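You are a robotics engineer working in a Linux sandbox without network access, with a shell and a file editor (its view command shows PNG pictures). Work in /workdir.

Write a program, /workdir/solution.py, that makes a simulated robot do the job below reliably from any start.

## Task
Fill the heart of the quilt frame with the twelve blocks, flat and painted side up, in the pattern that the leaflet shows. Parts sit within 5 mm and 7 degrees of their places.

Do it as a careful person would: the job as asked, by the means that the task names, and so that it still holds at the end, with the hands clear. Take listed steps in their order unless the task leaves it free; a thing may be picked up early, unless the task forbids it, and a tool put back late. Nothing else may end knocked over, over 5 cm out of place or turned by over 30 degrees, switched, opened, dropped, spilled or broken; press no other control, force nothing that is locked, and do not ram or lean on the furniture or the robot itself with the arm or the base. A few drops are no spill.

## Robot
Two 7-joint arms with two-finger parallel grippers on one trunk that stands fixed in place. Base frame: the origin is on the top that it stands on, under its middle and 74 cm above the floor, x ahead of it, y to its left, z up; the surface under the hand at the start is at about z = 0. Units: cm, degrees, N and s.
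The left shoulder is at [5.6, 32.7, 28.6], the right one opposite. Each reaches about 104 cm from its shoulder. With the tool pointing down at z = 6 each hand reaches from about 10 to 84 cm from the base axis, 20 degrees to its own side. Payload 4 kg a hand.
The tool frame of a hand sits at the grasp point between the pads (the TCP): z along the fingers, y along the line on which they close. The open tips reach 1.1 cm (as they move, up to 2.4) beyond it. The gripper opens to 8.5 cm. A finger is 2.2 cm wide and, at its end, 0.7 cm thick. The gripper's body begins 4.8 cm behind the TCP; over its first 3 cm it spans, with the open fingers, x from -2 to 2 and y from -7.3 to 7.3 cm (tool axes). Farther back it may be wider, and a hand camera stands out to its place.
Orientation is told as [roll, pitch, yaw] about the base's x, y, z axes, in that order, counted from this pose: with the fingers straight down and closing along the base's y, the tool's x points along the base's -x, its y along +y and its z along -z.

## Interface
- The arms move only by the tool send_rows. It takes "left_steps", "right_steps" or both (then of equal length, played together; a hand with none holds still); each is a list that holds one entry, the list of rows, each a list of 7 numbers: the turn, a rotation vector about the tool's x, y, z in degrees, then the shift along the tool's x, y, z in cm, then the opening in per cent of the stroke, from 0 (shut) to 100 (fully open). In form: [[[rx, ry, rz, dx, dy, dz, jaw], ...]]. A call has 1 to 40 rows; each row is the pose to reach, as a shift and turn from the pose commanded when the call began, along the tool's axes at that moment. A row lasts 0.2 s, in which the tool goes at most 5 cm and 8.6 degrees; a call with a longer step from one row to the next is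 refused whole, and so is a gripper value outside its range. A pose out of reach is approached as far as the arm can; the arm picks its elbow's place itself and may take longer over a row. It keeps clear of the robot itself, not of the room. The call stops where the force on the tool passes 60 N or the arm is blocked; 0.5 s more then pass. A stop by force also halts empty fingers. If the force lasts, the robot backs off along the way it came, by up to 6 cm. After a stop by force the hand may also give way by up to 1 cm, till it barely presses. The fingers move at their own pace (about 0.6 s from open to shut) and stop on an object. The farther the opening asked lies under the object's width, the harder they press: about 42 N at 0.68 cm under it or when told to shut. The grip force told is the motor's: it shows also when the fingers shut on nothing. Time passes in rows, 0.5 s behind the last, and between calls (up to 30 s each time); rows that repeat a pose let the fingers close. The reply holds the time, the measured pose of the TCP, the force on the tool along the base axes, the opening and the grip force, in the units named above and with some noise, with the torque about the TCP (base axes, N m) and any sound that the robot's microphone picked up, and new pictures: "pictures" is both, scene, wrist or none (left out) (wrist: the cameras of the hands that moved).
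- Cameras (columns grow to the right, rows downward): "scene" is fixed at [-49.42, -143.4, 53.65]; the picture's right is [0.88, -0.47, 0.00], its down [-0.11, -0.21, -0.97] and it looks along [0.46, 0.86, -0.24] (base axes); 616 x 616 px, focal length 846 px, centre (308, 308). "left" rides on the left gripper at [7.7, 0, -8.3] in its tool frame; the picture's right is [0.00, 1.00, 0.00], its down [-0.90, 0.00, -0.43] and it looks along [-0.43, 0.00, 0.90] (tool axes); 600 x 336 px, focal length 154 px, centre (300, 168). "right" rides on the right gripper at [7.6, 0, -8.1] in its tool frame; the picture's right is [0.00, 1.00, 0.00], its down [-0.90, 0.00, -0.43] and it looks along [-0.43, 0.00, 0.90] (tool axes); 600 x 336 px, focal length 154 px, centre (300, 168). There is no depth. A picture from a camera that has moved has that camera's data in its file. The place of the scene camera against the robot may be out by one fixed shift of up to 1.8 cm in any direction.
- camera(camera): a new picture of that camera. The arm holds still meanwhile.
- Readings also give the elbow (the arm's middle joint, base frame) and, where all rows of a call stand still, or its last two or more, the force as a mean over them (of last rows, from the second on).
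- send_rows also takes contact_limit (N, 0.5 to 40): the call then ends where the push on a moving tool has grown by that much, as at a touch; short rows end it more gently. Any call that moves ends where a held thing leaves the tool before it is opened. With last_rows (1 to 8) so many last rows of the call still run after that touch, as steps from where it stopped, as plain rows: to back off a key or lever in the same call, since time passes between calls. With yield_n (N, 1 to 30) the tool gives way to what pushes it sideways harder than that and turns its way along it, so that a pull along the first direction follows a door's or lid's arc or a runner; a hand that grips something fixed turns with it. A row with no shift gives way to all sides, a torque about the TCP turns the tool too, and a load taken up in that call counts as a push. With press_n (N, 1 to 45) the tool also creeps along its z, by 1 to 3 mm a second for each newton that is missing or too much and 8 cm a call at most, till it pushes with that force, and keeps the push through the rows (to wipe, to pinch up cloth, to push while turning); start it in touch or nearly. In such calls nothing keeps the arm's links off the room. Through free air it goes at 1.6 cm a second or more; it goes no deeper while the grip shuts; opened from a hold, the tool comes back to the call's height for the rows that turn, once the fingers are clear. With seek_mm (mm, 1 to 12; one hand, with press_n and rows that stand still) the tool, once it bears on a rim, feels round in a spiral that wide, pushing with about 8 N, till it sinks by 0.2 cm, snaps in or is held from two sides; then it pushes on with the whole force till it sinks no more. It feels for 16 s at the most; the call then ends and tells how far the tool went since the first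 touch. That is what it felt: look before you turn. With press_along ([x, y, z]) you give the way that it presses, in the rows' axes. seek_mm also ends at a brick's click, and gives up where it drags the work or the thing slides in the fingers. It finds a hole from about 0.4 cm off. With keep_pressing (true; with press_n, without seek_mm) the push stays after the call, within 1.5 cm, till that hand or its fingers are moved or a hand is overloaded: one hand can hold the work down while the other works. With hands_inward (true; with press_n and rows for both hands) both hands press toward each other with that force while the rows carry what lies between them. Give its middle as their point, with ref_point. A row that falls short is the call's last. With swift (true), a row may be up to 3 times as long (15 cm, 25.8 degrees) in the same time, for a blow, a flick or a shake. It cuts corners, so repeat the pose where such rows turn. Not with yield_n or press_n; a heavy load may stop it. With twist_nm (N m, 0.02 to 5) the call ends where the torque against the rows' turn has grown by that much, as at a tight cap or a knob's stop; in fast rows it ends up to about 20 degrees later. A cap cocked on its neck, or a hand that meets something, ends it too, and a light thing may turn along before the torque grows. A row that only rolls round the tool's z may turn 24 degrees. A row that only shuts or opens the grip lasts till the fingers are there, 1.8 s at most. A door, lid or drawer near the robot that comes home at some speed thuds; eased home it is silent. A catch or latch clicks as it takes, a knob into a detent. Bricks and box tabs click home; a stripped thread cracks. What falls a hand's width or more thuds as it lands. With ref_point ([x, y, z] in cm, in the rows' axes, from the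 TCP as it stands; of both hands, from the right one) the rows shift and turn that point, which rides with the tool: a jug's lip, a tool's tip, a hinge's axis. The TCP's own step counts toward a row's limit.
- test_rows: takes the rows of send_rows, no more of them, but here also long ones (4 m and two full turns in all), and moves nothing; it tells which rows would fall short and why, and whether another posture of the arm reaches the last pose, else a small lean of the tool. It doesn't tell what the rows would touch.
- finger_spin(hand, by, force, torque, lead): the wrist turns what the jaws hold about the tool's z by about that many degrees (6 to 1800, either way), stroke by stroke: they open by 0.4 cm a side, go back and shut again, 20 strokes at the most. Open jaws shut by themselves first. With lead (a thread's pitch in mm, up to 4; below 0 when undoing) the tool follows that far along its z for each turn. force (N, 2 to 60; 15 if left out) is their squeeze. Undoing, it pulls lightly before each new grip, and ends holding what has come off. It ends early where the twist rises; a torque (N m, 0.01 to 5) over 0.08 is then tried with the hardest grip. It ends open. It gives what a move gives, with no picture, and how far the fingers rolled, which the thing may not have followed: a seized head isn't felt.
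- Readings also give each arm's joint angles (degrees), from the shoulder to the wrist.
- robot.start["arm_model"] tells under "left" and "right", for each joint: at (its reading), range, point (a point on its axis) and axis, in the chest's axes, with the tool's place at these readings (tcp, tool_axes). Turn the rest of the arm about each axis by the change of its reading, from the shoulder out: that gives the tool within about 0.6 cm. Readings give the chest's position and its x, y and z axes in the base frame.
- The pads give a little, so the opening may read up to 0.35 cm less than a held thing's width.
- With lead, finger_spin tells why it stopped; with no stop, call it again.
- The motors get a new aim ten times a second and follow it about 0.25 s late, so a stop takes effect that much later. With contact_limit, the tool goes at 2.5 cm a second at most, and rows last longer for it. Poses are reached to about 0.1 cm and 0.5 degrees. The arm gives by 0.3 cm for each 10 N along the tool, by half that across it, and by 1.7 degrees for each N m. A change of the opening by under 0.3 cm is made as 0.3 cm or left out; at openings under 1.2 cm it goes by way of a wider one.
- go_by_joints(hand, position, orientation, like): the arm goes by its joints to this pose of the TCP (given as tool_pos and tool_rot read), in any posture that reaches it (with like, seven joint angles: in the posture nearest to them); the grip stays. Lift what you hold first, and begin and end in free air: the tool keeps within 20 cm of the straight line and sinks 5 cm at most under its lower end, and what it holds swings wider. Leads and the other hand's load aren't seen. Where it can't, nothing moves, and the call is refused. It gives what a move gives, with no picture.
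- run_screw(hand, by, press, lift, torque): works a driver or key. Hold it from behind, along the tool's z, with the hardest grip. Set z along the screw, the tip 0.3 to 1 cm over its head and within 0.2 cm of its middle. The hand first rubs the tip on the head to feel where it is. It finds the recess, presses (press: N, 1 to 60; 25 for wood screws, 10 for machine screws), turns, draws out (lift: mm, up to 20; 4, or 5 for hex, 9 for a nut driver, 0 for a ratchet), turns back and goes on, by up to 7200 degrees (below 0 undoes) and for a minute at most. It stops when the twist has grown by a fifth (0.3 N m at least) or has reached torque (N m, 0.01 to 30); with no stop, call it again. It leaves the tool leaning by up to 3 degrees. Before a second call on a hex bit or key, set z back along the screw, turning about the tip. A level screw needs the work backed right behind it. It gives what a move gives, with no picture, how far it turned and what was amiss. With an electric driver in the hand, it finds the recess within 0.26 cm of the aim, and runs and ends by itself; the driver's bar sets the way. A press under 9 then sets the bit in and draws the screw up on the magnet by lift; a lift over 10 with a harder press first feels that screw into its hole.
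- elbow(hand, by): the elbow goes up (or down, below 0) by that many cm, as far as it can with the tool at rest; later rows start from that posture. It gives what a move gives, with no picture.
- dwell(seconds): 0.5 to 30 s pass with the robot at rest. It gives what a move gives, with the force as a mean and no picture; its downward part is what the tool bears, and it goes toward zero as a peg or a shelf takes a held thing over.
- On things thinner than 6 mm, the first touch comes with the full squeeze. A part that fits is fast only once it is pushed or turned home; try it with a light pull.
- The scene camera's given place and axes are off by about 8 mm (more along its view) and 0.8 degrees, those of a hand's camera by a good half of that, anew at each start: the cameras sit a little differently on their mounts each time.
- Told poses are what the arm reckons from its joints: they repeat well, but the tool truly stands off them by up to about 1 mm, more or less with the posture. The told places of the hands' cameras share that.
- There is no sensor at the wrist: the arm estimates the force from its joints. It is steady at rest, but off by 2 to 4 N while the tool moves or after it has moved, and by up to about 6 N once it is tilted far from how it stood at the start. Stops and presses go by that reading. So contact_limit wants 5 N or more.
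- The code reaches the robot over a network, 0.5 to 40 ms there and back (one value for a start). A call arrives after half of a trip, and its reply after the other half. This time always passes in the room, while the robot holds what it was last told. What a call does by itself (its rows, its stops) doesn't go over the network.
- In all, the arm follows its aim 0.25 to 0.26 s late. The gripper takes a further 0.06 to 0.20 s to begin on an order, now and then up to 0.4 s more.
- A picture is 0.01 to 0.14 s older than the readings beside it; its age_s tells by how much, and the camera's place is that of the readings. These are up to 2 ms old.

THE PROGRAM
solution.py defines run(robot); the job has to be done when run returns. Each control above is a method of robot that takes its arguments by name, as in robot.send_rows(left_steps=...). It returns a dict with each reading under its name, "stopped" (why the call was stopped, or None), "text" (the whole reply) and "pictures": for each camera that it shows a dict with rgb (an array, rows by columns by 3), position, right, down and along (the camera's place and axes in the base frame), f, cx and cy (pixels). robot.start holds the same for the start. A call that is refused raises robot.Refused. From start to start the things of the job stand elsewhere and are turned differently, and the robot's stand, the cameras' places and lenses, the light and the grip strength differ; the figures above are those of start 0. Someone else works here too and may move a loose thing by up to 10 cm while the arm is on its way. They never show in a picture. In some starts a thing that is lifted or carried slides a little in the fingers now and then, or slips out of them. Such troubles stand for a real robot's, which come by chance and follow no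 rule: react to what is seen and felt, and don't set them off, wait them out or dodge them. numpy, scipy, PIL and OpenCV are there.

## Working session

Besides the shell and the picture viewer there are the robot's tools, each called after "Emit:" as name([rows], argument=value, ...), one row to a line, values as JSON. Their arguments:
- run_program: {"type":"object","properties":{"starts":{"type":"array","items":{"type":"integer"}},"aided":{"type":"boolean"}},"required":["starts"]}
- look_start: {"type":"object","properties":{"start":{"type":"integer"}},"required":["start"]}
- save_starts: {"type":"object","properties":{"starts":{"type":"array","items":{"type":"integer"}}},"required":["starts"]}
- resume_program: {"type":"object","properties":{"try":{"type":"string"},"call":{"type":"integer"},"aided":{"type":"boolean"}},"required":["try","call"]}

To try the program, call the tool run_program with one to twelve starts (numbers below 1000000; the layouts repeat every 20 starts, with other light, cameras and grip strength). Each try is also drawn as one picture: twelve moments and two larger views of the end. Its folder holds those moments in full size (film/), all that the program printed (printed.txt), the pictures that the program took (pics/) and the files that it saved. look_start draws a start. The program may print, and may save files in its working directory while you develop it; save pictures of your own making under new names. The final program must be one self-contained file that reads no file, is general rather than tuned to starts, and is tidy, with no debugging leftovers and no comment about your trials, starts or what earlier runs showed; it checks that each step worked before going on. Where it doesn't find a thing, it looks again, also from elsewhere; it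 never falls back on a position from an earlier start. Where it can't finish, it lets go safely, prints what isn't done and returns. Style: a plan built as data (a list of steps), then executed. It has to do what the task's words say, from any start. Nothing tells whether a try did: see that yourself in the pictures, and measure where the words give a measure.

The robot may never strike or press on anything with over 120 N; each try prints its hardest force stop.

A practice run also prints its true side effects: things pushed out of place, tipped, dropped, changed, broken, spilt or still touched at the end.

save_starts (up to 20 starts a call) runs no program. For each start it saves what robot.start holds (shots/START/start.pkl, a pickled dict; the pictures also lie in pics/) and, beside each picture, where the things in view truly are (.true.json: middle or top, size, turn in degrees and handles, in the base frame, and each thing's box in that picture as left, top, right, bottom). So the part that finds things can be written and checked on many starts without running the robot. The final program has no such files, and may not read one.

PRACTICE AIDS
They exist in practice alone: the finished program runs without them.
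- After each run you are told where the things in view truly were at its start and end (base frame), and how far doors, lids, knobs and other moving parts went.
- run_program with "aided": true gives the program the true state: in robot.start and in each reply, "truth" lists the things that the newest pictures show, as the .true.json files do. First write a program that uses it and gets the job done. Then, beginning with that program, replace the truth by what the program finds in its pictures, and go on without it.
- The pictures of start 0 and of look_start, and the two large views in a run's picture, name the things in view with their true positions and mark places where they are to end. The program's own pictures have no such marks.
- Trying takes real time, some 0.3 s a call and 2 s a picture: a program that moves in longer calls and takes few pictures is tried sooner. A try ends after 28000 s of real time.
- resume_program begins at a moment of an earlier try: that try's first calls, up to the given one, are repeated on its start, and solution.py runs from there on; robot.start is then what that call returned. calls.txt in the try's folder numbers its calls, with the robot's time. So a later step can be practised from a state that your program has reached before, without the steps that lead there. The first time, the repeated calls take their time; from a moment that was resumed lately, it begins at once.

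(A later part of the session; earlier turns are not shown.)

```bash
cd /workdir && cat src/c_vision.py
```

```text
# ---------------------------------------------------------------- pictures

# Colours as log(red / green) and log(blue / green), counted from the table's.
TINTS = [("table", 0.0, 0.0), ("grey", 0.09, 0.09), ("pink", 0.45, 0.24), ("red", 1.25, 0.26), ("red", 0.68, 0.08),
         ("teal", -0.53, 0.11), ("wood", 0.22, -0.15), ("brown", 0.5, -0.35)]
CELL = 0.4          # of the maps of the table
MAP = np.stack(np.meshgrid(np.arange(-12, 100, CELL), np.arange(-90, 120, CELL), indexing="ij"), -1)
BEARINGS = np.arange(0, 360, 3)
COMPASS = np.stack([np.cos(np.radians(BEARINGS)), np.sin(np.radians(BEARINGS))], 1)
EDGE_NOISE = 0.4    # pixels


def finger_shapes(opening):
    """The corners, in the tool's axes, of the parts of the hand that its own camera sees."""
    inner, tip = opening / 2, np.interp(opening, [0, 3.3, 5.6, 8.5], [2.39, 2.35, 2.25, 1.1])
    parts = [[(1.1, inner, tip), (1.1, inner + 0.8, tip), (1.1, inner + 1.3, tip - 3.8), (1.1, inner, tip - 3.8)],
             [(2.0, inner + 0.1, tip - 3.7), (2.0, inner + 1.5, tip - 3.7), (2.0, 2.2, -7.5), (2.0, 0.7, -7.5)],
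             [(1.4, inner + 1.0, tip - 3.5), (1.4, inner + 3.0, tip - 4.2), (1.4, 7.3, -7.5), (1.4, 2.0, -7.5)],
             [(2.6, 0.0, -4.9), (2.6, 3.0, -4.9), (2.6, 3.0, -7.5), (2.6, 0.0, -7.5)]]
    return [np.r_[part, part * [-1, 1, 1]] * [1, side, 1] for part in np.array(parts) for side in (-1, 1)]


def told_place(picture):
    place = pose(*picture["position"])
    place[:3, :3] = Rotation.from_matrix(np.stack([picture[axis] for axis in ("right", "down", "along")], 1)).as_matrix()
    return place


class Camera:
    """A hand's camera: its told place on the tool, how far it sits off that, and how it renders the table's green."""

    def __init__(self, mount):
        self.mount, self.error = mount, np.eye(4)
        self.calibrated = False
        self.green = None


class View:
    """One picture of a hand's camera."""

    def __init__(self, picture, camera, opening):
        self.camera, self.opening = camera, opening
        self.rgb = picture["rgb"].astype(np.float32)
        self.focal, self.centre = picture["f"], np.array([picture["cx"], picture["cy"]]) - 0.5
        self.told = told_place(picture)
        self.tool = self.told @ np.linalg.inv(camera.mount)
        self.colours = self.sort_colours()

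    @property
    def eye(self):
        return self.told @ self.camera.error

    def pixels(self, points, eye=None):
        local = carried(np.linalg.inv(self.eye if eye is None else eye), points)
        return local[..., :2] / np.maximum(local[..., 2:], 0.5) * self.focal + self.centre

    def ground(self, pixels, z):
        """Where the pixels' rays meet the level z."""
        rays = raised((pixels - self.centre) / self.focal, 1) @ self.eye[:3, :3].T
        return self.eye[:2, 3] + rays[..., :2] * (self.eye[2, 3] - z) / np.maximum(-rays[..., 2:], 0.01)

    def grain(self, point):
        """The size of a pixel at that point."""
        steps = self.pixels(point + np.eye(3)[:2] * 0.1) - self.pixels(point)
        return 0.1 / np.sqrt(max(abs(np.linalg.det(steps)), 1e-9))

    def sort_colours(self):
        shade = np.log(cv2.GaussianBlur(self.rgb, (0, 0), 0.7) + 4)
        light, tint = shade[..., 1], shade[..., [0, 2]] - shade[..., 1:2]
        if self.camera.green is None:
            rough = cv2.GaussianBlur(tint, (0, 0), 3)[:len(tint) // 2].reshape(-1, 2)
            rough = rough[(rough[:, 0] > -0.3) & (rough[:, 0] < 0.1) & (rough[:, 1] > -0.35)]
            self.camera.green = np.median(rough[rough.sum(1) < np.quantile(rough.sum(1), 0.2)], 0)
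        tint = tint - self.camera.green
        nearest = np.argmin([((tint - np.float32(entry[1:])) ** 2).sum(-1) for entry in TINTS], 0)
        names = np.array([entry[0] for entry in TINTS])[nearest]
        colours = {name: names == name for name, _, _ in TINTS}
        usual = np.median(light[colours["table"]]) if colours["table"].any() else np.median(light)
        colours["table"] &= (light > usual - 0.9) & (np.linalg.norm(tint, axis=-1) < 0.1)
        table = colours["table"].astype(np.float32)
        nearby = (cv2.blur(light * table, (41, 41)) + 0.01 * usual) / (cv2.blur(table, (41, 41)) + 0.01)
        colours["white"] = (light > nearby + 0.22) & (np.linalg.norm(tint - TINTS[1][1:], axis=-1) < 0.16)
        colours["dark"] = (light < usual - 0.5) & (colours["grey"] | colours["brown"])
        colours["paper"] = colours["grey"] & ~colours["dark"]
        return colours

    def hidden(self, bodies=(), margin=2):
        """The pixels that the hand or one of the convex bodies covers, and those at the picture's border."""
        mask = np.zeros(self.rgb.shape[:2], np.uint8)
        fingers = [carried(self.tool, shape) for shape in finger_shapes(self.opening)]
        for corners in [*fingers, *bodies]:
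            local = carried(np.linalg.inv(self.eye), corners)
            front, back = local[local[:, 2] >= 1], local[local[:, 2] < 1]
            cuts = [a + (b - a) * (a[2] - 1) / (a[2] - b[2]) for a in front for b in back]
            if len(front):
                outline = self.pixels(np.array([*front, *cuts]), np.eye(4))
                cv2.fillConvexPoly(mask, cv2.convexHull(np.round(outline).astype(np.int32)), 1)
        if not self.camera.calibrated:
            mask = cv2.dilate(mask, np.ones((25, 25), np.uint8))
        mask[[0, -1]] = mask[:, [0, -1]] = 1
        return cv2.dilate(mask, np.ones((2 * margin + 1,) * 2, np.uint8)) > 0

    def chart(self, colour, z, bodies=()):
        """A map of the level z: 1 where this picture shows the colour, -1 where it doesn't, 0 where it can't tell."""
        picture = np.where(self.colours[colour], 1, -1).astype(np.float32) * ~self.hidden(bodies)
        pixels = self.pixels(raised(MAP, z)).astype(np.float32)
        near = np.linalg.norm(MAP - self.eye[:2, 3], axis=-1) < 2.2 * (self.eye[2, 3] - z)
        return cv2.remap(picture, pixels[..., 0], pixels[..., 1], cv2.INTER_LINEAR) * near


@dataclass(eq=False)
class Edges:
    """Points on a thing's edges, in its own axes, with the pixels where a picture has them and the edges' normals."""
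    view: View
    points: np.ndarray
    pixels: np.ndarray
    normals: np.ndarray
    sought: int

    def misses(self, place, eye=None):
        return ((self.view.pixels(carried(place, self.points), eye) - self.pixels) * self.normals).sum(1) / EDGE_NOISE


def trace_edges(view, shape, place, hidden, reach):
    """Look for a shape's edges within reach pixels of where they are expected: the colour inside them ends there."""
    points, normals = [np.zeros((0, 3))], [np.zeros((0, 2))]
    for ends in shape.edges(between(place, view.eye)[:3, 3]):
        first, last = view.pixels(carried(place, ends))
        length = np.linalg.norm(last - first)
        if 7 < length < 1500:
            corner = max(3 / length, 0.35 / np.linalg.norm(ends[1] - ends[0]))
            points.append(ends[0] + np.linspace(corner, 1 - corner, int(length / 3))[:, None] * (ends[1] - ends[0]))
            normals.append(np.tile((last - first) / length @ [[0, 1], [-1, 0]], (len(points[-1]), 1)))
    points, normals = np.concatenate(points), np.concatenate(normals)
    pixels = view.pixels(carried(place, points))
    free = map_coordinates(hidden.astype(np.uint8), pixels.T[::-1], order=0, cval=1) == 0
    points, normals, pixels = points[free], normals[free], pixels[free]
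    across = np.arange(-reach - 2.5, reach + 2.6, 0.25)
    spots = (pixels[:, None, None] + across[:, None, None] * normals[:, None, None]
             + np.array([-1, 0, 1])[:, None] * normals[:, None, None, ::-1] * [1, -1])
    profiles = np.stack([map_coordinates(view.rgb[..., c], [spots[..., 1], spots[..., 0]], order=1, mode="nearest").mean(2)
                         for c in range(3)], -1)
    change = (profiles - profiles[:, :4].mean(1, keepdims=True)) @ np.array([[.3, .59, .11], [.3, -.3, 0], [0, -.15, .15]]).T
    departure = np.linalg.norm(change, axis=-1)
    slope, across = departure[:, 4:] - departure[:, :-4], across[2:-2]
    slope = slope * (abs(across) <= reach + 1.25)
    peak = np.argmax(slope * (abs(across) <= reach), 1)
    top = slope[np.arange(len(peak)), peak]
    weight = np.maximum(slope - 0.4 * top[:, None], 0) * (abs(across - across[peak, None]) <= 1.25) + 1e-9
    pixels = pixels + normals * (weight @ across / weight.sum(1))[:, None]
    clear = top > 3
    return Edges(view, points[clear], pixels[clear], normals[clear], len(points))


@dataclass(eq=False)
class Sighting:
    shape: object
    place: np.ndarray
    edges: Edges
    doubt: np.ndarray       # of x, y, z, roll, pitch and yaw, in the thing's axes

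    @property
    def grain(self):
        return self.edges.view.grain(self.place[:3, 3])

    @property
    def agreement(self):
        """The share of the edge points in sight that lie where they should."""
        return (abs(self.edges.misses(self.place)) < 2).sum() / max(self.edges.sought, 8)


def fit(view, shape, guess, spread, hidden, reaches=(3, 2, 1.5)):
    """Move a shape from the guess, by about the spread along and about its axes, till it matches the picture."""
    place = guess
    for reach in reaches:
        edges = trace_edges(view, shape, place, hidden, reach)
        change, doubt = solve(lambda values: edges.misses(guess @ pose(*values)), spread)
        place = guess @ pose(*change)
    return Sighting(shape, place, edges, doubt)


def centre_of(outline):
    moments = cv2.moments(outline.astype(np.float32))
    return np.array([moments["m10"], moments["m01"]]) / max(moments["m00"], 1e-6)


def match_outline(outline, colour):
    """The kind of block of that colour, with x, y and yaw, that is most like a convex outline, and how far it is off."""
    middle = centre_of(outline)
    extents = ((outline - middle) @ COMPASS.T).max(0)
    best = None
    for kind in (kind for kind in KINDS if kind.colour == colour):
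        own = centre_of(kind.outline)
        wanted = ((grown(kind.outline, -0.2) - own) @ COMPASS.T).max(0) + 0.2
        off = extents - np.array([np.roll(wanted, i) for i in range(len(BEARINGS))])
        costs = off.std(1) + 0.4 * abs(off.mean(1))
        yaw = BEARINGS[np.argmin(costs)]
        if best is None or costs.min() < best[0]:
            best = costs.min(), kind, middle - pose(yaw=yaw)[:2, :2] @ own, yaw
    return best


def find_blocks(view, bodies, z=THICK):
    """The blocks whose whole painted face shows at the level z, clear of the bodies."""
    hidden, found = view.hidden(bodies), []
    for colour in ("pink", "red", "teal", "white"):
        patches = cv2.morphologyEx(view.colours[colour].astype(np.uint8), cv2.MORPH_OPEN, np.ones((2, 2), np.uint8))
        for contour in cv2.findContours(patches, cv2.RETR_EXTERNAL, cv2.CHAIN_APPROX_NONE)[0]:
            contour = contour[:, 0]
            if cv2.contourArea(contour) < 35 or hidden[contour[:, 1], contour[:, 0]].mean() > 0.15:
                continue
            outline = cv2.convexHull(view.ground(contour - 0.5, z).astype(np.float32))[:, 0]
            off, kind, middle, yaw = match_outline(outline, colour)
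            grain = view.grain(np.r_[middle, z])
            if grain < 0.36 and off < 0.15 + 0.7 * grain:
                seen = fit(view, kind, pose(*middle, z, yaw=yaw), (0.3, 0.3, 0.02, 0.01, 0.01, 6), hidden, (2.5, 1.5))
                if seen.agreement > 0.65:
                    found.append(seen)
    return found


def best_match(chart, areas, yaws):
    """Where areas (outlines with weights, later ones on top) fit a map best: the score in cm2, x, y and yaw."""
    half = int(max(np.linalg.norm(outline, axis=1).max() for outline, _ in areas) / CELL) + 2
    best = (-np.inf,)
    for yaw in yaws:
        template = np.zeros((2 * half + 1,) * 2, np.float32)
        for outline, weight in areas:
            corners = outline @ pose(yaw=yaw)[:2, :2].T / CELL + half
            cv2.fillPoly(template, [np.round(corners[:, ::-1] * 16).astype(np.int32)], weight, shift=4)
        scores = cv2.filter2D(chart.astype(np.float32), -1, template, borderType=cv2.BORDER_CONSTANT)
        cell = np.unravel_index(np.argmax(scores), scores.shape)
        best = max(best, (scores[cell] * CELL ** 2, *MAP[cell], yaw))
    return best


def find_frame(views, bodies):
    """Roughly where the frame lies, by its dark top around the heart; None if the pictures don't show it."""
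    chart = np.clip(sum(view.chart("dark", RIM, bodies) for view in views), -1, 1)
    areas = [(grown(BORDER, 1.5), -1), (BORDER, 1), (HEART, -1)]
    _, _, _, yaw = best_match(chart, areas, range(0, 360, 10))
    score, x, y, yaw = best_match(chart, areas, range(yaw - 6, yaw + 7, 2))
    return pose(x, y, yaw=yaw) if score > 250 else None


def find_corner(views):
    """The x and y at which the table ends at the back wall and at the left wall."""
    table = np.any([view.chart("table", 0) > 0.5 for view in views], 0)
    table = cv2.morphologyEx(table.astype(np.uint8), cv2.MORPH_OPEN, np.ones((3, 3), np.uint8))
    corner = []
    for axis, places in enumerate((MAP[:, 0, 0], MAP[0, :, 1])):
        lengths = table.sum(1 - axis) * CELL
        corner.append(places[np.argmax(np.cumsum(np.minimum(lengths / 8, 1) - 0.4))] + CELL / 2)
    return np.array(corner)


SHEET_WIDTH, SHEET_HEIGHT, SHEET_LEAN, SHEET_DEPTH = 42.0, 26.5, 14.0, 19.3


def find_leaflets(views, corner):
    """The leaflets that stand facing the robot, by the white strips at their feet; each origin is the foot's middle."""
    chart = np.clip(sum(view.chart("paper", 0) for view in views), -1, 1)
    chart *= (MAP[..., 0] > 25) & (MAP[..., 0] < corner[0] - 8) & (MAP[..., 1] < corner[1] - 2)
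    half, found = SHEET_WIDTH / 2, []
    areas = [(rectangle(1.6, half + 3), -1), (rectangle(0.8, half) + [0.8, 0], 2)]
    for _ in range(2):
        score, x, y, yaw = best_match(chart, areas, range(-8, 9))
        if score > 50:
            found.append(pose(x, y, yaw=yaw))
            chart *= abs(MAP[..., 1] - y) > half + 6
    return found


def leaflet_corners(foot):
    profile = [(0, 0), (SHEET_LEAN, SHEET_HEIGHT), (SHEET_DEPTH, SHEET_HEIGHT), (SHEET_DEPTH, 0)]
    return carried(foot, np.array([(x, side * SHEET_WIDTH / 2, z) for x, z in profile for side in (-1, 1)]))


def gather(sightings, apart=2.2):
    """The sightings in groups, one for each thing, with the sharpest sighting first."""
    groups = []
    for seen in sorted(sightings, key=lambda seen: seen.grain):
        same = [group for group in groups if (group[0].shape is FRAME) == (seen.shape is FRAME)
                and np.linalg.norm(group[0].place[:2, 3] - seen.place[:2, 3]) < apart]
        if not same:
            groups.append([seen])
        elif same[0][0].shape is seen.shape:
            same[0].append(seen)
    return groups


def calibrate(camera, groups):
    """Find the camera's error with which its pictures agree on where the things lie; tell how sure that is."""
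    groups = [group for group in groups if len(group) > 1 or group[0].shape is FRAME]
    starts, terms = [], []
    for i, group in enumerate(groups):
        x, y, _, _, _, yaw = numbers(group[0].place)
        starts.append(pose(x, y, 0 if group[0].shape is FRAME else THICK, yaw=yaw))
        for seen in group:
            turn = max(seen.shape.turns, key=lambda turn: np.trace(between(starts[i] @ turn, seen.place)))
            terms.append((i, turn, seen.edges))

    def misses(values):
        error = pose(*values[:6])
        places = [start @ pose(x, y, yaw=yaw) for start, (x, y, yaw) in zip(starts, values[6:].reshape(-1, 3))]
        return np.concatenate([np.zeros(0)] + [edges.misses(places[i] @ turn, edges.view.told @ error) for i, turn, edges in terms])

    values, doubt = solve(misses, [1] * 6 + [3, 3, 10] * len(groups))
    camera.error = pose(*values[:6])
    return doubt[:6]
```

```bash
cd /workdir && cat src/d_arm.py src/e_motion.py
```

```text
# ---------------------------------------------------------------- the arms

FINGERTIP = 2.35    # beyond the TCP, at the openings used here
JAW = 0.0852        # the opening for each per cent of the stroke
# Balls that cover an arm: (from joint, to joint, share of the way, shift along the first joint's axis, radius).
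LINK_BALLS = np.array(
    [(1, 3, 0.0, s, 5.0) for s in (-2.3, 2.3)] + [(1, 3, t, 0, r) for t, r in ((.2, 5.8), (.35, 5.2), (.5, 4.9), (.65, 5.2), (.8, 5.8))]
    + [(3, 5, 0.0, s, 5.0) for s in (-2.3, 2.3)] + [(3, 5, t, 0, r) for t, r in ((.25, 5.5), (.45, 4.7), (.63, 4.1), (.8, 4.4))]
    + [(5, 6, 0.0, s, 4.1) for s in (-1.8, 1.8)])
# Balls that cover a hand, its camera and its half-open fingers: tool x, y, z and radius.
HAND_BALLS = np.array(
    [(0, 0, -26, 4.5), (0, 0, -22, 4.1), (0, 0, -18, 4.1), (0, 0, -14.5, 4.1), (0, 0, -11, 4.1), (-4, 0, -10, 2.3)]
    + [(x, side * y, z, r) for side in (-1, 1) for x, y, z, r in (
        (8.2, 1.0, -9.7, 2.4), (5.5, 3.0, -15.1, 2.4), (0, 4.2, -7.0, 2.4), (0, 4.4, -3.5, 2.3))]
    + [(x, side * y, z, r) for side in (-1, 1) for x, y, z, r in ((0, 3.2, -0.6, 1.4), (0, 2.5, 1.3, 1.1))])
RADII = np.r_[LINK_BALLS[:, 4], HAND_BALLS[:, 3]]
UPPER_ARM, BEYOND_FOREARM, BUT_FINGERS = slice(7), slice(13, None), slice(-8)


def twists(matrices):
    """The z, y, z Euler angles of rotation matrices, with the middle one positive."""
    m = matrices
    return np.stack([np.arctan2(m[:, 1, 2], m[:, 0, 2]), np.arccos(np.clip(m[:, 2, 2], -1, 1)),
                     np.arctan2(m[:, 2, 1], -m[:, 2, 0])], 1)


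class Chain:
    """The kinematics of one arm, for many postures at once."""

    def __init__(self, model, chest):
        self.at = np.array(model["at"], float)
        self.low, self.high = np.array(model["range"], float).T
        self.points = np.array(model["point"]) + chest
        self.axes = unit(np.array(model["axis"], float))
        self.cross = np.array([np.cross(np.eye(3), axis) for axis in self.axes])
        self.tool = pose(*(np.array(model["tcp"]) + chest))
        self.tool[:3, :3] = Rotation.from_matrix(np.array(model["tool_axes"]).T).as_matrix()
        upright, points, axes = (part[0] for part in self.forward(np.zeros(7)))
        self.upright = upright[:3, :3]
        self.signs = np.sign(axes[:, 1] + axes[:, 2])
        self.shoulder = np.r_[points[0, :2], points[1, 2]]
        self.upper, self.fore, self.hand = np.diff([*points[[1, 3, 5], 2], upright[2, 3]])
        self.column = np.array([(*self.shoulder[:2], z, 5.2) for z in np.linspace(1, self.shoulder[2] - 5, 6)])

    def forward(self, joints):
        """Tool poses, and a point on each joint's axis with that axis."""
        angle = np.radians(np.atleast_2d(joints) - self.at)[:, :, None, None]
        turns = np.eye(3) + np.sin(angle) * self.cross + (1 - np.cos(angle)) * (self.cross @ self.cross)
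        moved = np.tile(np.eye(4), (len(angle), 1, 1))
        points, axes = [], []
        for i in range(7):
            points.append(moved[:, :3, :3] @ self.points[i] + moved[:, :3, 3])
            axes.append(moved[:, :3, :3] @ self.axes[i])
            moved[:, :3, :3] = moved[:, :3, :3] @ turns[:, i]
            moved[:, :3, 3] = points[-1] - moved[:, :3, :3] @ self.points[i]
        return moved @ self.tool, np.stack(points, 1), np.stack(axes, 1)

    def follow(self, joints, goals):
        """The nearest postures that reach the goals, as rows would find them, and which of them do."""
        joints = np.array(joints, float, ndmin=2)
        for _ in range(5):
            tools, points, axes = self.forward(joints)
            miss = np.c_[goals[..., :3, 3] - tools[:, :3, 3],
                         15 * np.cross(tools[:, :3, :3], goals[..., :3, :3], axis=-2).sum(2)]
            rates = np.concatenate([np.cross(axes, tools[:, None, :3, 3] - points), 30 * axes], 2)
            step = rates @ np.linalg.solve(rates.transpose(0, 2, 1) @ rates + 0.05 * np.eye(6), miss[:, :, None])
            joints += np.clip(np.degrees(step[:, :, 0]), -20, 20)
        return joints, np.linalg.norm(miss, axis=1) < 0.05

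    def postures(self, goals, swivels=range(-90, 91, 15)):
        """Postures for each goal, with the elbow swung to either side: the goals' indices and the joints."""
        goals = np.reshape(goals, (-1, 4, 4))
        wrist = goals[:, :3, 3] - self.hand * goals[:, :3, 2] - self.shoulder
        cosine = ((wrist ** 2).sum(1) - self.upper ** 2 - self.fore ** 2) / (2 * self.upper * self.fore)
        which = np.repeat(np.flatnonzero(abs(cosine) < 0.97), len(swivels))
        swivel = np.radians(np.resize(swivels, len(which)))[:, None]
        bend, ahead = np.arccos(cosine[which])[:, None], unit(wrist[which])
        aside = unit(np.cross([0, 0, 1], ahead))
        hinge = np.cos(swivel) * aside + np.sin(swivel) * np.cross(ahead, aside)
        rise = np.arctan2(self.fore * np.sin(bend), self.upper + self.fore * np.cos(bend))
        links = [np.cos(a) * ahead + np.sin(a) * np.cross(ahead, hinge) for a in (rise, rise - bend)]
        upper, fore = (np.stack([np.cross(hinge, link), hinge, link], 2) for link in links)
        angles = np.degrees(np.c_[twists(upper), bend, twists(fore.transpose(0, 2, 1) @ goals[which, :3, :3] @ self.upright.T)])
        angles = np.r_[angles, angles * [1, -1, 1, 1, 1, 1, 1] + [180, 0, 180, 0, 0, 0, 0]]
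        which, joints = np.tile(which, 2), (angles * self.signs + 180) % 360 - 180
        keep = self.slack(joints) > 0
        joints, reached = self.follow(joints[keep], goals[which[keep]])
        reached &= self.slack(joints) > 3
        return which[keep][reached], joints[reached]

    def slack(self, joints):
        """How far the postures are from the nearest joint limit."""
        return np.minimum(joints - self.low, self.high - joints).min(-1)

    def balls(self, joints):
        """The centres of the balls that cover the arm in each posture, and the tool's poses."""
        tools, points, axes = self.forward(joints)
        first, second = LINK_BALLS[:, :2].T.astype(int)
        share, shift = LINK_BALLS[:, 2:3], LINK_BALLS[:, 3:4]
        links = points[:, first] * (1 - share) + points[:, second] * share + axes[:, first] * shift
        hand = HAND_BALLS[:, :3] @ tools[:, :3, :3].transpose(0, 2, 1) + tools[:, None, :3, 3]
        return np.concatenate([links, hand], 1), tools


def box_distance(points, middle, half):
    beyond = abs(points - middle) - half
    return np.linalg.norm(np.maximum(beyond, 0), axis=-1) + np.minimum(beyond.max(-1), 0)


def ball_distance(centres, balls):
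    """From each centre to the nearest surface of the balls (x, y, z, radius)."""
    return (cdist(centres.reshape(-1, 3), balls[:, :3]) - balls[:, 3]).min(1).reshape(centres.shape[:-1])


class Room:
    """The things that the arms have to keep clear of, as the pictures show them."""
    # The rail on the left wall and its two pegs, as boxes (middle, half sizes) from the table's corner.
    RAIL = [((-50, -1, 46), (31, 1, 4.3)), ((-28.6, -5, 46.3), (1.4, 5.5, 1.3)), ((-70.8, -5, 46.3), (1.8, 6, 1.5))]
    MAST_FOOT = ((-1, 0, 5), (9.5, 4.6, 5.5))
    MAST = np.array([(-0.33 * up, 0, 10 + up, 3.0) for up in range(0, 80, 4)])
    BEHIND = -18        # nothing is known of the room behind this x
    CLUTTER = 2.6       # no loose thing on the table is higher

    def __init__(self):
        self.corner, self.leaflets, self.frame = None, [], None
        self.doubt = 1.0

    def bodies(self):
        """The convex things that can hide a block."""
        frame = [] if self.frame is None else [carried(self.frame, FRAME.corners)]
        return frame + [leaflet_corners(foot) for foot in self.leaflets]

    def distance(self, points):
        """To the walls, the rail, the leaflets and the robot's mast."""
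        distances = [(self.corner - points[..., :2]).min(-1), points[..., 0] - self.BEHIND]
        distances += [box_distance(points - np.r_[self.corner, 0], *box) for box in self.RAIL]
        for foot in self.leaflets:
            x, y, z = np.moveaxis(carried(np.linalg.inv(foot), points), -1, 0)
            face = (z * SHEET_LEAN - x * SHEET_HEIGHT) / np.hypot(SHEET_LEAN, SHEET_HEIGHT)
            beyond = np.stack([np.max([face, z - SHEET_HEIGHT, x - SHEET_DEPTH], 0), abs(y) - SHEET_WIDTH / 2], -1)
            distances.append(np.linalg.norm(np.maximum(beyond, 0), axis=-1) + np.minimum(beyond.max(-1), 0))
        return np.min([np.min(distances, 0) - self.doubt, box_distance(points, *self.MAST_FOOT),
                       ball_distance(points, self.MAST)], 0)

    def height(self, points):
        """Over the things that lie on the table."""
        height = points[..., 2] - self.CLUTTER
        if self.frame is None:
            return height
        return np.minimum(height, box_distance(carried(np.linalg.inv(self.frame), points), 0, [*BORDER[2], RIM]))


MARGIN = 2.0        # to everything, on the way
CRUISE = 5.1        # the hand and its load stay above this level on the way
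EFFORT = np.array([1, 1, 0.7, 0.8, 0.4, 0.5, 0.25])


def effort(first, second):
    return np.linalg.norm((first - second) * EFFORT, axis=-1)


def swung(joints):
    """How far the elbow is swung to the side."""
    return np.minimum(abs(joints[:, 2]), 180 - abs(joints[:, 2])) * abs(np.sin(np.radians(joints[:, 1])))


def lifted(place, by):
    return pose(z=by) @ place


class Arm:
    """One arm with its hand and camera: where it may go, and the calls that take it there.

    One arm works at a time; the other waits in its home posture.
    """

    def __init__(self, robot, side, room):
        self.robot, self.side, self.room = robot, side, room
        self.chain = Chain(robot.start["arm_model"][side], np.array(robot.start["chest position"]))
        self.other = None
        self.load = None        # the kind of block in the fingers and its pose in the tool's axes
        self.jaw = 100.0
        self.note(robot.start)
        self.aim = self.tool    # the pose last commanded
        self.home = self.joints
        self.camera = Camera(between(self.tool, told_place(robot.start["pictures"][side])))
        self.first_view = View(robot.start["pictures"][side], self.camera, self.opening)
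        self.stops = self.postures_over(range(12, 60, 10), range(-72, 80, 12), (13, 25))

    # -------- planning

    def postures_over(self, *grid):
        return self.chain.postures([pose(*spot) @ DOWN for spot in itertools.product(*grid)], range(-75, 76, 25))[1]

    def body(self, joints):
        """Balls (x, y, z, radius) that cover the arm and its column in that posture."""
        return np.r_[self.chain.column, np.c_[self.chain.balls(joints)[0][0], RADII]]

    def clearance(self, joints, others, load=None):
        """For each posture: the least gap to the room and the other balls, and the lowest level of fingers and load."""
        centres, tools = self.chain.balls(joints)
        gaps = np.minimum(self.room.distance(centres), ball_distance(centres, others) - 1) - RADII
        gaps[:, BUT_FINGERS] = np.minimum(gaps, self.room.height(centres) - RADII)[:, BUT_FINGERS]
        hand = centres[:, BEYOND_FOREARM]
        to_upper_arm = (np.linalg.norm(hand[:, :, None] - centres[:, None, UPPER_ARM], axis=-1) - RADII[UPPER_ARM]).min(2)
        own = np.minimum(ball_distance(hand, self.chain.column), to_upper_arm) - RADII[BEYOND_FOREARM]
        ends = raised(rectangle(1.1, 3.2), FINGERTIP)
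        if load:
            ends = np.r_[ends, carried(load[1], load[0].corners)]
        ends = ends @ tools[:, :3, :3].transpose(0, 2, 1) + tools[:, None, :3, 3]
        beside = np.minimum(self.room.distance(ends), ball_distance(ends, np.r_[others, self.chain.column]))
        return np.c_[gaps, own, beside].min(1), ends[..., 2].min(1)

    def choose_home(self):
        """Choose the posture that is least in the other arm's way."""
        others = self.other.body(self.other.joints)
        y = self.chain.shoulder[1]
        homes = self.postures_over(range(4, 50, 9), y + np.sign(y) * np.arange(-12, 40, 10), (28, 42, 56))
        homes[:, 6] = self.joints[6]
        gap = self.clearance(homes, others)[0]
        homes, gap = homes[gap > MARGIN], gap[gap > MARGIN]
        working = self.other.stops[(swung(self.other.stops) < 20) & (self.other.chain.forward(self.other.stops)[0][:, 2, 3] < 15)]
        needed = self.other.chain.balls(working)[0][:, ::2]
        crowding = [np.clip(8 - (ball_distance(needed, self.body(home)) - RADII[::2]).min(1), 0, 8).mean() for home in homes]
        costs = 300 * np.array(crowding) + 0.4 * effort(homes, self.joints) + 0.5 * swung(homes) + 8 * np.maximum(5 - gap, 0)
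        costs += np.maximum(25 - self.chain.slack(homes), 0)
        self.home = next((home for home in homes[np.argsort(costs)[:12]] if self.route(self.joints, home, others)), self.joints)

    def options(self, goals, *onward):
        """The postures at the goals from which rows get on to the onward poses: each one's goal, joints and cost."""
        others = self.other.body(self.other.home)
        which, joints = self.chain.postures(goals)
        gap, slack, later = self.clearance(joints, others)[0], self.chain.slack(joints), joints
        for poses in onward:
            later, reached = self.chain.follow(later, np.reshape(poses, (-1, 4, 4))[which])
            gap = np.where(reached, np.minimum(gap, self.clearance(later, others)[0]), -1)
            slack = np.minimum(slack, self.chain.slack(later))
        cost = 14 * np.maximum(3.5 - gap, 0) ** 2 + 0.4 * np.maximum(18 - slack, 0) ** 2 + 0.3 * swung(joints)
        good = (gap > 0.6) & (slack > 5)
        return which[good], joints[good], cost[good]

    def route(self, start, goal, others, load=None):
        """Postures between which the joints can go straight from the start to the goal, or None."""
        end_gaps, end_levels = self.clearance(np.array([start, goal]), others, load)

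        def passable(firsts, lasts):
            firsts, lasts = np.broadcast_arrays(np.atleast_2d(firsts), lasts)
            counts = (effort(firsts, lasts) / 2).astype(int) + 2
            joints = np.concatenate([np.linspace(a, b, n) for a, b, n in zip(firsts, lasts, counts)])
            gap, level = self.clearance(joints, others, load)
            wanted = np.minimum(MARGIN, (end_gaps + 0.03 * effort(joints[:, None], np.array([start, goal]))).min(1))
            fine = (gap > wanted - 0.2) & (level > min(CRUISE, end_levels.min() - 0.1))
            return np.logical_and.reduceat(fine, np.cumsum(counts) - counts)

        def first_passable(ways):
            ways = ways[np.argsort(effort(ways[:, 1:], ways[:, :-1]).sum(1))[:200]]
            for some in np.split(ways, range(20, len(ways), 20)):
                for leg in range(ways.shape[1] - 1):
                    some = some[passable(some[:, leg], some[:, leg + 1])] if len(some) else some
                if len(some):
                    return list(some[0, 1:])
            return None

        def free_stops(near, count):
            tool = self.chain.forward(near)[0][0]
            shifts = [pose(*shift) @ tool for shift in itertools.product((-6, 0, 6), (-6, 0, 6), (0, 3, 9))]
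            beside, reached = self.chain.follow(np.tile(near, (len(shifts), 1)), np.array(shifts))
            stops = np.r_[beside[reached], np.c_[self.stops[:, :6], np.full(len(self.stops), near[6])]]
            stops = stops[np.argsort(effort(stops, near))[:3 * count]]
            return stops[(self.clearance(stops, others, load)[0] > MARGIN) & (self.chain.slack(stops) > 3)][:count]

        def length(way):
            return effort(np.array([start, *way[:-1]]), way).sum()

        if passable(start, goal)[0]:
            return [goal]
        outs, middles, ins = (free_stops(near, 80) for near in (start, (start + goal) / 2, goal))
        ways = [first_passable(np.array([(start, stop, goal) for stop in np.r_[outs, middles, ins]]).reshape(-1, 3, 7))]
        if len(outs) and len(ins) and not (ways[0] and length(ways[0]) < 1.3 * effort(start, goal) + 20):
            pairs = itertools.product(outs[passable(start, outs)], ins[passable(goal, ins)])
            ways.append(first_passable(np.array([(start, *pair, goal) for pair in pairs]).reshape(-1, 4, 7)))
        return min((way for way in ways if way), key=length, default=None)

    # -------- moving

    def note(self, reply):
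        self.joints = np.array(reply[f"{self.side}_joint angles"], float)
        self.tool = pose(*reply[f"{self.side}_tool_pos"], *reply[f"{self.side}_tool_rot"]) @ DOWN
        self.opening = reply[f"{self.side}_gripper_width"]

    def look(self):
        view = View(self.robot.camera(camera=self.side)["pictures"][self.side], self.camera, self.opening)
        self.tool = view.tool
        return view

    def order(self, goal, control, arguments):
        """Call a control that takes the tool to the goal; tell why it stopped early, or None."""
        for _ in range(2):
            try:
                reply = control(**arguments())
            except self.robot.Refused as refusal:
                raise NoWay(f"the {self.side} arm refuses a move: {refusal}") from None
            self.note(reply)
            stopped = reply["stopped"]
            self.aim = self.tool if stopped else goal
            if self.load and abs(self.opening - self.load[0].width) > 0.4 and self.jaw * JAW < self.load[0].width:
                raise Slipped(self)
            if not (stopped and "left the tool" in stopped):
                break
        return stopped

    def go_home(self):
        if effort(self.joints, self.home) > 12:
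            self.go(self.home)

    def travel(self, goal):
        """Go to a posture through free air, once the other arm is out of the way."""
        self.other.go_home()
        self.go(goal)

    def go(self, goal):
        way = self.route(self.joints, goal, self.other.body(self.other.joints), self.load)
        if not way:
            raise NoWay(f"the {self.side} arm finds no free way")
        for joints in way:
            aim = self.chain.forward(joints)[0][0]
            place = numbers(aim @ DOWN).tolist()
            arguments = dict(hand=self.side, position=place[:3], orientation=place[3:], like=joints.tolist())
            if stopped := self.order(aim, self.robot.go_by_joints, lambda: arguments):
                raise Trouble(stopped)

    def steer(self, *goals, step=2.0, rest=0, **limits):
        """Take the tool along straight lines through the goals; tell why it stopped early, or None."""
        def arguments():
            rows = [np.zeros(6)]
            for goal in goals:
                move = between(self.aim, goal)
                row = np.r_[Rotation.from_matrix(move[:3, :3]).as_rotvec(degrees=True), move[:3, 3]]
                count = int(max(np.linalg.norm((row - rows[-1])[:3]) / 5, np.linalg.norm((row - rows[-1])[3:]) / step)) + 1
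                rows += list(np.linspace(rows[-1], row, count + 1)[1:])
            return {f"{self.side}_steps": [[[*row.tolist(), self.jaw] for row in rows[1:] + rows[-1:] * rest]], **limits}

        return self.order(goals[-1], self.robot.send_rows, arguments)

    def set_opening(self, opening):
        """Open or shut the fingers where the hand stands."""
        jaw = float(np.clip(opening / JAW, 0, 100))
        if jaw != self.jaw:
            self.jaw = jaw
            self.steer(self.aim, rest=3)
```

```bash
cd /workdir && cat src/f_grips.py src/z_dev.py tmp/dbg.py tmp/t3.py tmp/collect.py tmp/lay.py
```

```text
# ---------------------------------------------------------------- how to take a block and where to let it go

BITE = 0.55         # the fingers take only the top of a block, so that they stay above its neighbours in the frame
SPARE = 1.4         # the fingers open this much wider than a block
TILTS = {0: 0, 10: 20, -10: 28, 20: 50, -20: 85, 30: 120, -30: 220, 42: 260}     # the hand's lean and its cost
LAYING_TILTS = (0, 10, -10, 20, -20, 30)


def lowest(kind, place):
    return carried(place, kind.corners)[:, 2].min()


def slope(place):
    """The angle between a pose's z axis and the vertical."""
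    return np.degrees(np.arccos(np.clip(place[2, 2], -1, 1)))


@dataclass(eq=False)
class Grip:
    kind: Kind
    place: np.ndarray       # of the tool, in the block's axes
    width: float
    cost: float

    def low(self, block):
        return block @ self.place

    def high(self, block):
        return lifted(block @ self.place, max(CRUISE + 0.6 - lowest(self.kind, block), 3))

    def fits(self, block, ground):
        """Whether the open fingers stay above the ground, which tells the level of the things at any points."""
        across = self.width / 2 + np.linspace(0.1, SPARE / 2 + 0.9, 5)
        tips = carried(self.low(block), np.array(list(itertools.product(
            np.linspace(-1.1, 1.1, 6), np.r_[across, -across], (FINGERTIP, FINGERTIP - 1.5)))))
        return (tips[:, 2] > ground(tips) + 0.05).all()


def grips_of(kind, tilts=TILTS):
    """The ways to take a flat block across its width, with the hand leaning along its length."""
    grips = []
    shifts = (0, -2, 2) if np.sort(abs(kind.outline[:, 0]))[0] > 3.2 else (0,)
    for yaw, shift, tilt in itertools.product(range(0, 360, 90 if len(kind.turns) == 4 else 180), shifts, tilts):
        side = 1 if tilt >= 0 else -1
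        lowest_corner = pose(yaw=yaw) @ pose(shift + side * 1.1 * np.exp(-abs(tilt) / 20), 0, -BITE, pitch=tilt)
        grips.append(Grip(kind, lowest_corner @ pose(-side * 1.1, 0, FINGERTIP) @ DOWN, kind.width, TILTS[tilt] + 15 * abs(shift)))
    return grips


def any_grips_of(kind, block):
    """The ways to take a block by any two opposite faces, however it lies."""
    pairs = [(np.eye(4), kind.width), (pose(roll=90), THICK)] + [(pose(yaw=90), kind.width)] * (len(kind.turns) == 4)
    grips = []
    for (axes, width), pitch, yaw, depth in itertools.product(pairs, range(0, 360, 15), (0, 180), (1.3, 0.9, 0.5)):
        towards = pose(z=-THICK / 2) @ axes @ pose(pitch=pitch) @ pose(yaw=yaw)
        surface = (1 / abs(towards[:3, 2] / [abs(kind.outline[:, 0]).min(), kind.width / 2, THICK / 2]).max())
        place = towards @ pose(z=surface - depth + FINGERTIP) @ DOWN
        lean = slope(block @ place @ DOWN)
        if lean < 70 and surface < 2.4:
            grips.append(Grip(kind, place, width, 0.03 * lean ** 2 + 60 * abs(depth - 0.95)))
    return grips


def attitudes_of(kind, block):
    """The ways to stand a block on the table that leave it nearer to flat than it lies, each with a cost."""
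    leans = [pose()] + [pose(**{axis: side * lean}) for axis in ("roll", "pitch") for side in (1, -1) for lean in (25, 45, 60, 75, 90)]
    leans = [lean for lean in leans if slope(lean) < max(slope(block) - 35, 1)]
    return [(lifted(lean, -lowest(kind, lean)), 0.12 * slope(lean) ** 2) for lean in leans]


@dataclass(eq=False)
class Move:
    """One arm takes a block with one grip, from a posture over it to a posture over the target."""
    arm: Arm
    grip: Grip
    target: np.ndarray
    over_source: np.ndarray
    over_target: np.ndarray
    cost: float

    def has_way(self):
        arm, load = self.arm, (self.grip.kind, np.linalg.inv(self.grip.place))
        others = arm.other.body(arm.other.home)
        return arm.route(arm.joints, self.over_source, others) and arm.route(self.over_source, self.over_target, others, load)


def moves_of(arms, grips, source, targets, extra_costs=None):
    """The ways to bring a block from the source to one of the targets with one of the grips, the easiest first."""
    moves = []
    for arm in arms:
        taken, over_source, source_cost = arm.options([g.high(source) for g in grips], [g.low(source) for g in grips])
        source_cost = source_cost + 0.15 * effort(over_source, arm.joints)
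        pairs = [(i, j) for i in np.unique(taken) for j, target in enumerate(targets) if slope(grips[i].low(target) @ DOWN) < 65]
        left, over_target, target_cost = arm.options([grips[i].high(targets[j]) for i, j in pairs], [grips[i].low(targets[j]) for i, j in pairs])
        for pair in np.unique(left):
            i, j = pairs[pair]
            firsts, lasts = over_source[taken == i], over_target[left == pair]
            costs = source_cost[taken == i, None] + target_cost[left == pair] + 0.5 * effort(firsts[:, None], lasts)
            a, b = np.unravel_index(np.argmin(costs), costs.shape)
            cost = costs[a, b] + grips[i].cost + (extra_costs[j] if extra_costs else 0)
            moves.append(Move(arm, grips[i], targets[j], firsts[a], lasts[b], cost))
    return sorted(moves, key=lambda move: move.cost)


def way_in(slot, laid, eagerness):
    """Two places in the frame: where a block sinks clear of the laid blocks, and where it then sinks clear of the rim.

    The laid blocks stand higher than the rim, so between the two the block can push them aside. With more eagerness
    it keeps farther from both.
    """
    shifts = np.stack(np.meshgrid(*[np.linspace(-0.9, 0.9, 91)] * 2), -1).reshape(-1, 2)
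    off, outline = np.linalg.norm(shifts, axis=1), slot.kind.lying(slot.place)
    to_blocks, to_rim = (np.min([separation(outline, other, shifts) for other in others] + [np.ones(len(shifts))], 0)
                         for others in (laid, sides_of(HEART)[..., :2]))
    first = np.minimum(to_blocks, 0.45 * eagerness) - 0.2 * off
    second = np.minimum(to_rim, 0.25 * eagerness) - 0.25 * off + 0.15 * np.minimum(to_blocks, 0.05)
    return [pose(*shifts[np.argmax(score)]) @ slot.place for score in (first, second)]


import pickle, time, traceback
np.set_printoptions(precision=2, suppress=True, linewidth=200)
_LOG, _T = [], []
def trace(*a):
    line = f"[{len(_LOG)}] " + " ".join(str(x) for x in a); _T.append(line)
    if globals().get("ECHO"): print(line)
class _Rec:
    def __init__(s, robot): s.r = robot; s.start = robot.start; s.Refused = robot.Refused
    def __getattr__(s, name):
        def call(**kw):
            try: rep = getattr(s.r, name)(**kw)
            except s.Refused as e:
                _LOG.append((name, kw, str(e))); trace("REFUSED", name, str(e)[:200]); raise
            keep = dict(rep); keep["pictures"] = {k: {**p, "rgb": cv2.imencode(".png", p["rgb"])[1]} for k, p in rep.get("pictures", {}).items()}
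            _LOG.append((name, kw, keep))
            if rep.get("stopped"): trace("STOPPED", name, rep["stopped"][:160])
            if name == "go_by_joints" and abs(np.array(rep[kw["hand"] + "_joint angles"]) - kw["like"]).max() > 4: trace("POSTURE OFF", np.array(rep[kw["hand"] + "_joint angles"]) - kw["like"])
            for line in rep.get("text", "").split("\n"):
                if any(w in line for w in ("sound", "thud", "short")): trace("TEXT", line[:160])
            return rep
        return call
_run = run
def run(robot):
    t0 = time.process_time()
    try: _run(_Rec(robot))
    except Exception: print(traceback.format_exc()[-700:])
    finally:
        pickle.dump((robot.start, _LOG), open("log.pkl", "wb")); open("trace.txt", "w").write("\n".join(_T) + "\n")
        print("cpu %.0f" % (time.process_time() - t0))
import pickle,sys,glob
src=''.join(open(f).read() for f in sorted(glob.glob('/workdir/src/[a-h]_*.py')))+open('/workdir/src/z_dev.py').read()
exec(src)
class End(BaseException): pass
class Replay:
    class Refused(Exception): pass
    def __init__(s,run,until=10**9,strict=False):
        s.start,s.log=pickle.load(open(glob.glob(f'/workdir/runs/{int(run):03d}_*/log.pkl' if isinstance(run,int) else f'/workdir/runs/{run[0]:03d}_start{run[1]}/log.pkl')[0],'rb')); s.i=0; s.until=until
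    def reply(s,i):
        rep=dict(s.log[i][2]); rep['pictures']={k:{**p,'rgb':cv2.imdecode(p['rgb'],1)} for k,p in rep['pictures'].items()}; return rep
    def __getattr__(s,name):
        def call(**kw):
            if s.i>=min(len(s.log),s.until): raise End
            n,k,rep=s.log[s.i]
            if n!=name: print('DIVERGED at',s.i,n,name); raise End
            s.i+=1; _LOG.append(0)
            if isinstance(rep,str): raise s.Refused(rep)
            return s.reply(s.i-1)
        return call
JOB=[]; _init=Job.__init__
def init(s,r): _init(s,r); JOB.append(s)
Job.__init__=init
def replay(run,until=10**9):
    _LOG.clear(); r=Replay(run,until)
    try: _run(r)
    except End: pass
    return JOB[-1],r
def draw(view,sightings=(),hidden=None,k=2,gain=1.2):
    im=cv2.convertScaleAbs(cv2.resize(view.rgb[:,:,::-1],None,fx=k,fy=k,interpolation=cv2.INTER_CUBIC),alpha=gain)
    if hidden is not None: cv2.drawContours(im,cv2.findContours(cv2.resize(hidden.astype(np.uint8),None,fx=k,fy=k,interpolation=0),cv2.RETR_LIST,cv2.CHAIN_APPROX_NONE)[0],-1,(255,128,0),1)
    for s in sightings:
        for p,m in zip(s.edges.pixels,s.edges.misses(s.place)): cv2.circle(im,tuple(np.round((p+.5)*k-.5).astype(int)),1,(0,255,0) if abs(m)<2 else (0,0,255),-1)
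    return im
def grid(ims,n):
    ims=list(ims)+[np.zeros_like(ims[0])]*(-len(ims)%n); cv2.imwrite('/workdir/tmp/a.png',np.vstack([np.hstack(ims[i:i+n]) for i in range(0,len(ims),n)]))
exec(open('/workdir/tmp/dbg.py').read())
import time; sys.path.insert(0,'/workdir/tmp')
from lay import things
class R: pass
def setup(s):
    rb=R(); rb.start=pickle.load(open(f'/workdir/shots/{s}/start.pkl','rb'))
    job=Job(rb); job.size_up_room(); room=job.room
    for a in job.arms: a.choose_home()
    room.corner=np.round(room.corner/5)*5-0.2; room.doubt=0.2
    th=things(s); fr=[t for t in th if t['name']=='quilt frame'][0]; room.frame=pose(*fr['centre'][:2],yaw=fr['yaw'])
    for t in th:
        if t['name']=='leaflet': room.leaflets=[l for l in room.leaflets if abs(l[1,3]-t['centre'][1])>20]+[pose(*t['centre'][:2],yaw=t['yaw']+90)@pose(-9.65)]
    return job,th
if __name__=='__main__':
  for s in map(int,sys.argv[1:]) if sys.argv[1:] else range(20):
    t0=time.time(); job,th=setup(s); room=job.room; A=job.arms
    out=[]
    for t in th:
        if 'block' not in t['name']: continue
        sl=[x for x in SLOTS if t['name'].startswith(x.kind.name)]; sl=sl[0]; k=sl.kind
        P=pose(*t['centre'][:2],THICK,yaw=t['yaw'])@pose(-(k.outline[:,0].max()+k.outline[:,0].min())/2)
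        M=moves_of(A,k,P,[room.frame@sl.place@u for u in k.turns],[grown(carried(room.frame,raised(BORDER,0))[:,:2],.3)],(-20,30))
        if M:
            if M[0].cost>150: out.append(f"{k.name[:8]}({t['centre'][0]:.0f},{t['centre'][1]:.0f}){M[0].arm.side[0]}{M[0].grip.tilt}/{M[0].cost:.0f}")
        else:
            M=moves_of(A,k,P,[P],[]); out.append(f"[{k.name[:8]}({t['centre'][0]:.0f},{t['centre'][1]:.0f}) "+(f"{M[0].arm.side[0]}{M[0].grip.tilt}]" if M else 'NONE]'))
    print(s,A[0].chain.forward(A[0].home)[0][0,:3,3].round(),' '.join(out),'%.0fs'%(time.time()-t0),flush=True)
# replays a run with its own solution.py and stores the arguments of every fit() call
import pickle,sys,glob,numpy as np,cv2
d=open('/workdir/tmp/dbg.py').read()
RUN=(int(sys.argv[1]),int(sys.argv[2]))
exec(d.replace("exec(src)",f"exec(open('/workdir/runs/{RUN[0]:03d}_start{RUN[1]}/solution.py').read())"))
import inspect
OUT=[]; _fit=fit
def fit(view,shape,guess,spread,hidden,*a):
    s=_fit(view,shape,guess,spread,hidden,*a); who=inspect.stack()[1].function
    if who in('measure_load','measure_laid','sight_frame'):
        OUT.append(dict(who=who,call=len(_LOG)-1,kind=-1 if shape is FRAME else KINDS.index(shape),guess=guess,place=s.place,error=view.camera.error,mount=view.camera.mount,green=view.camera.green,opening=view.opening,hidden=np.packbits(hidden)))
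    return s
replay(RUN); pickle.dump(OUT,open(f'/workdir/tmp/fits_{RUN[0]}_{RUN[1]}.pkl','wb')); print(len(OUT))
import json,pickle,numpy as np
def things(s):
    out={}
    for c in ('scene','left','right'):
        for t in json.load(open(f'shots/{s}/pics/000_{c}.true.json'))['things']:
            out[(t['name'],tuple(t['centre']))]=t
    return list(out.values())
if __name__=='__main__':
  for s in range(20):
    th=things(s); st=pickle.load(open(f'shots/{s}/start.pkl','rb'))
    print(s,len(th),'L',st['left_tool_pos'],st['left_joint angles'],'R',st['right_tool_pos'],st['right_joint angles'])
    print('   ',' '.join(f"{''.join(w[0] for w in t['name'].split()[:3])}({t['centre'][0]:.0f},{t['centre'][1]:.0f},{t['yaw']:.0f})" for t in th))
```

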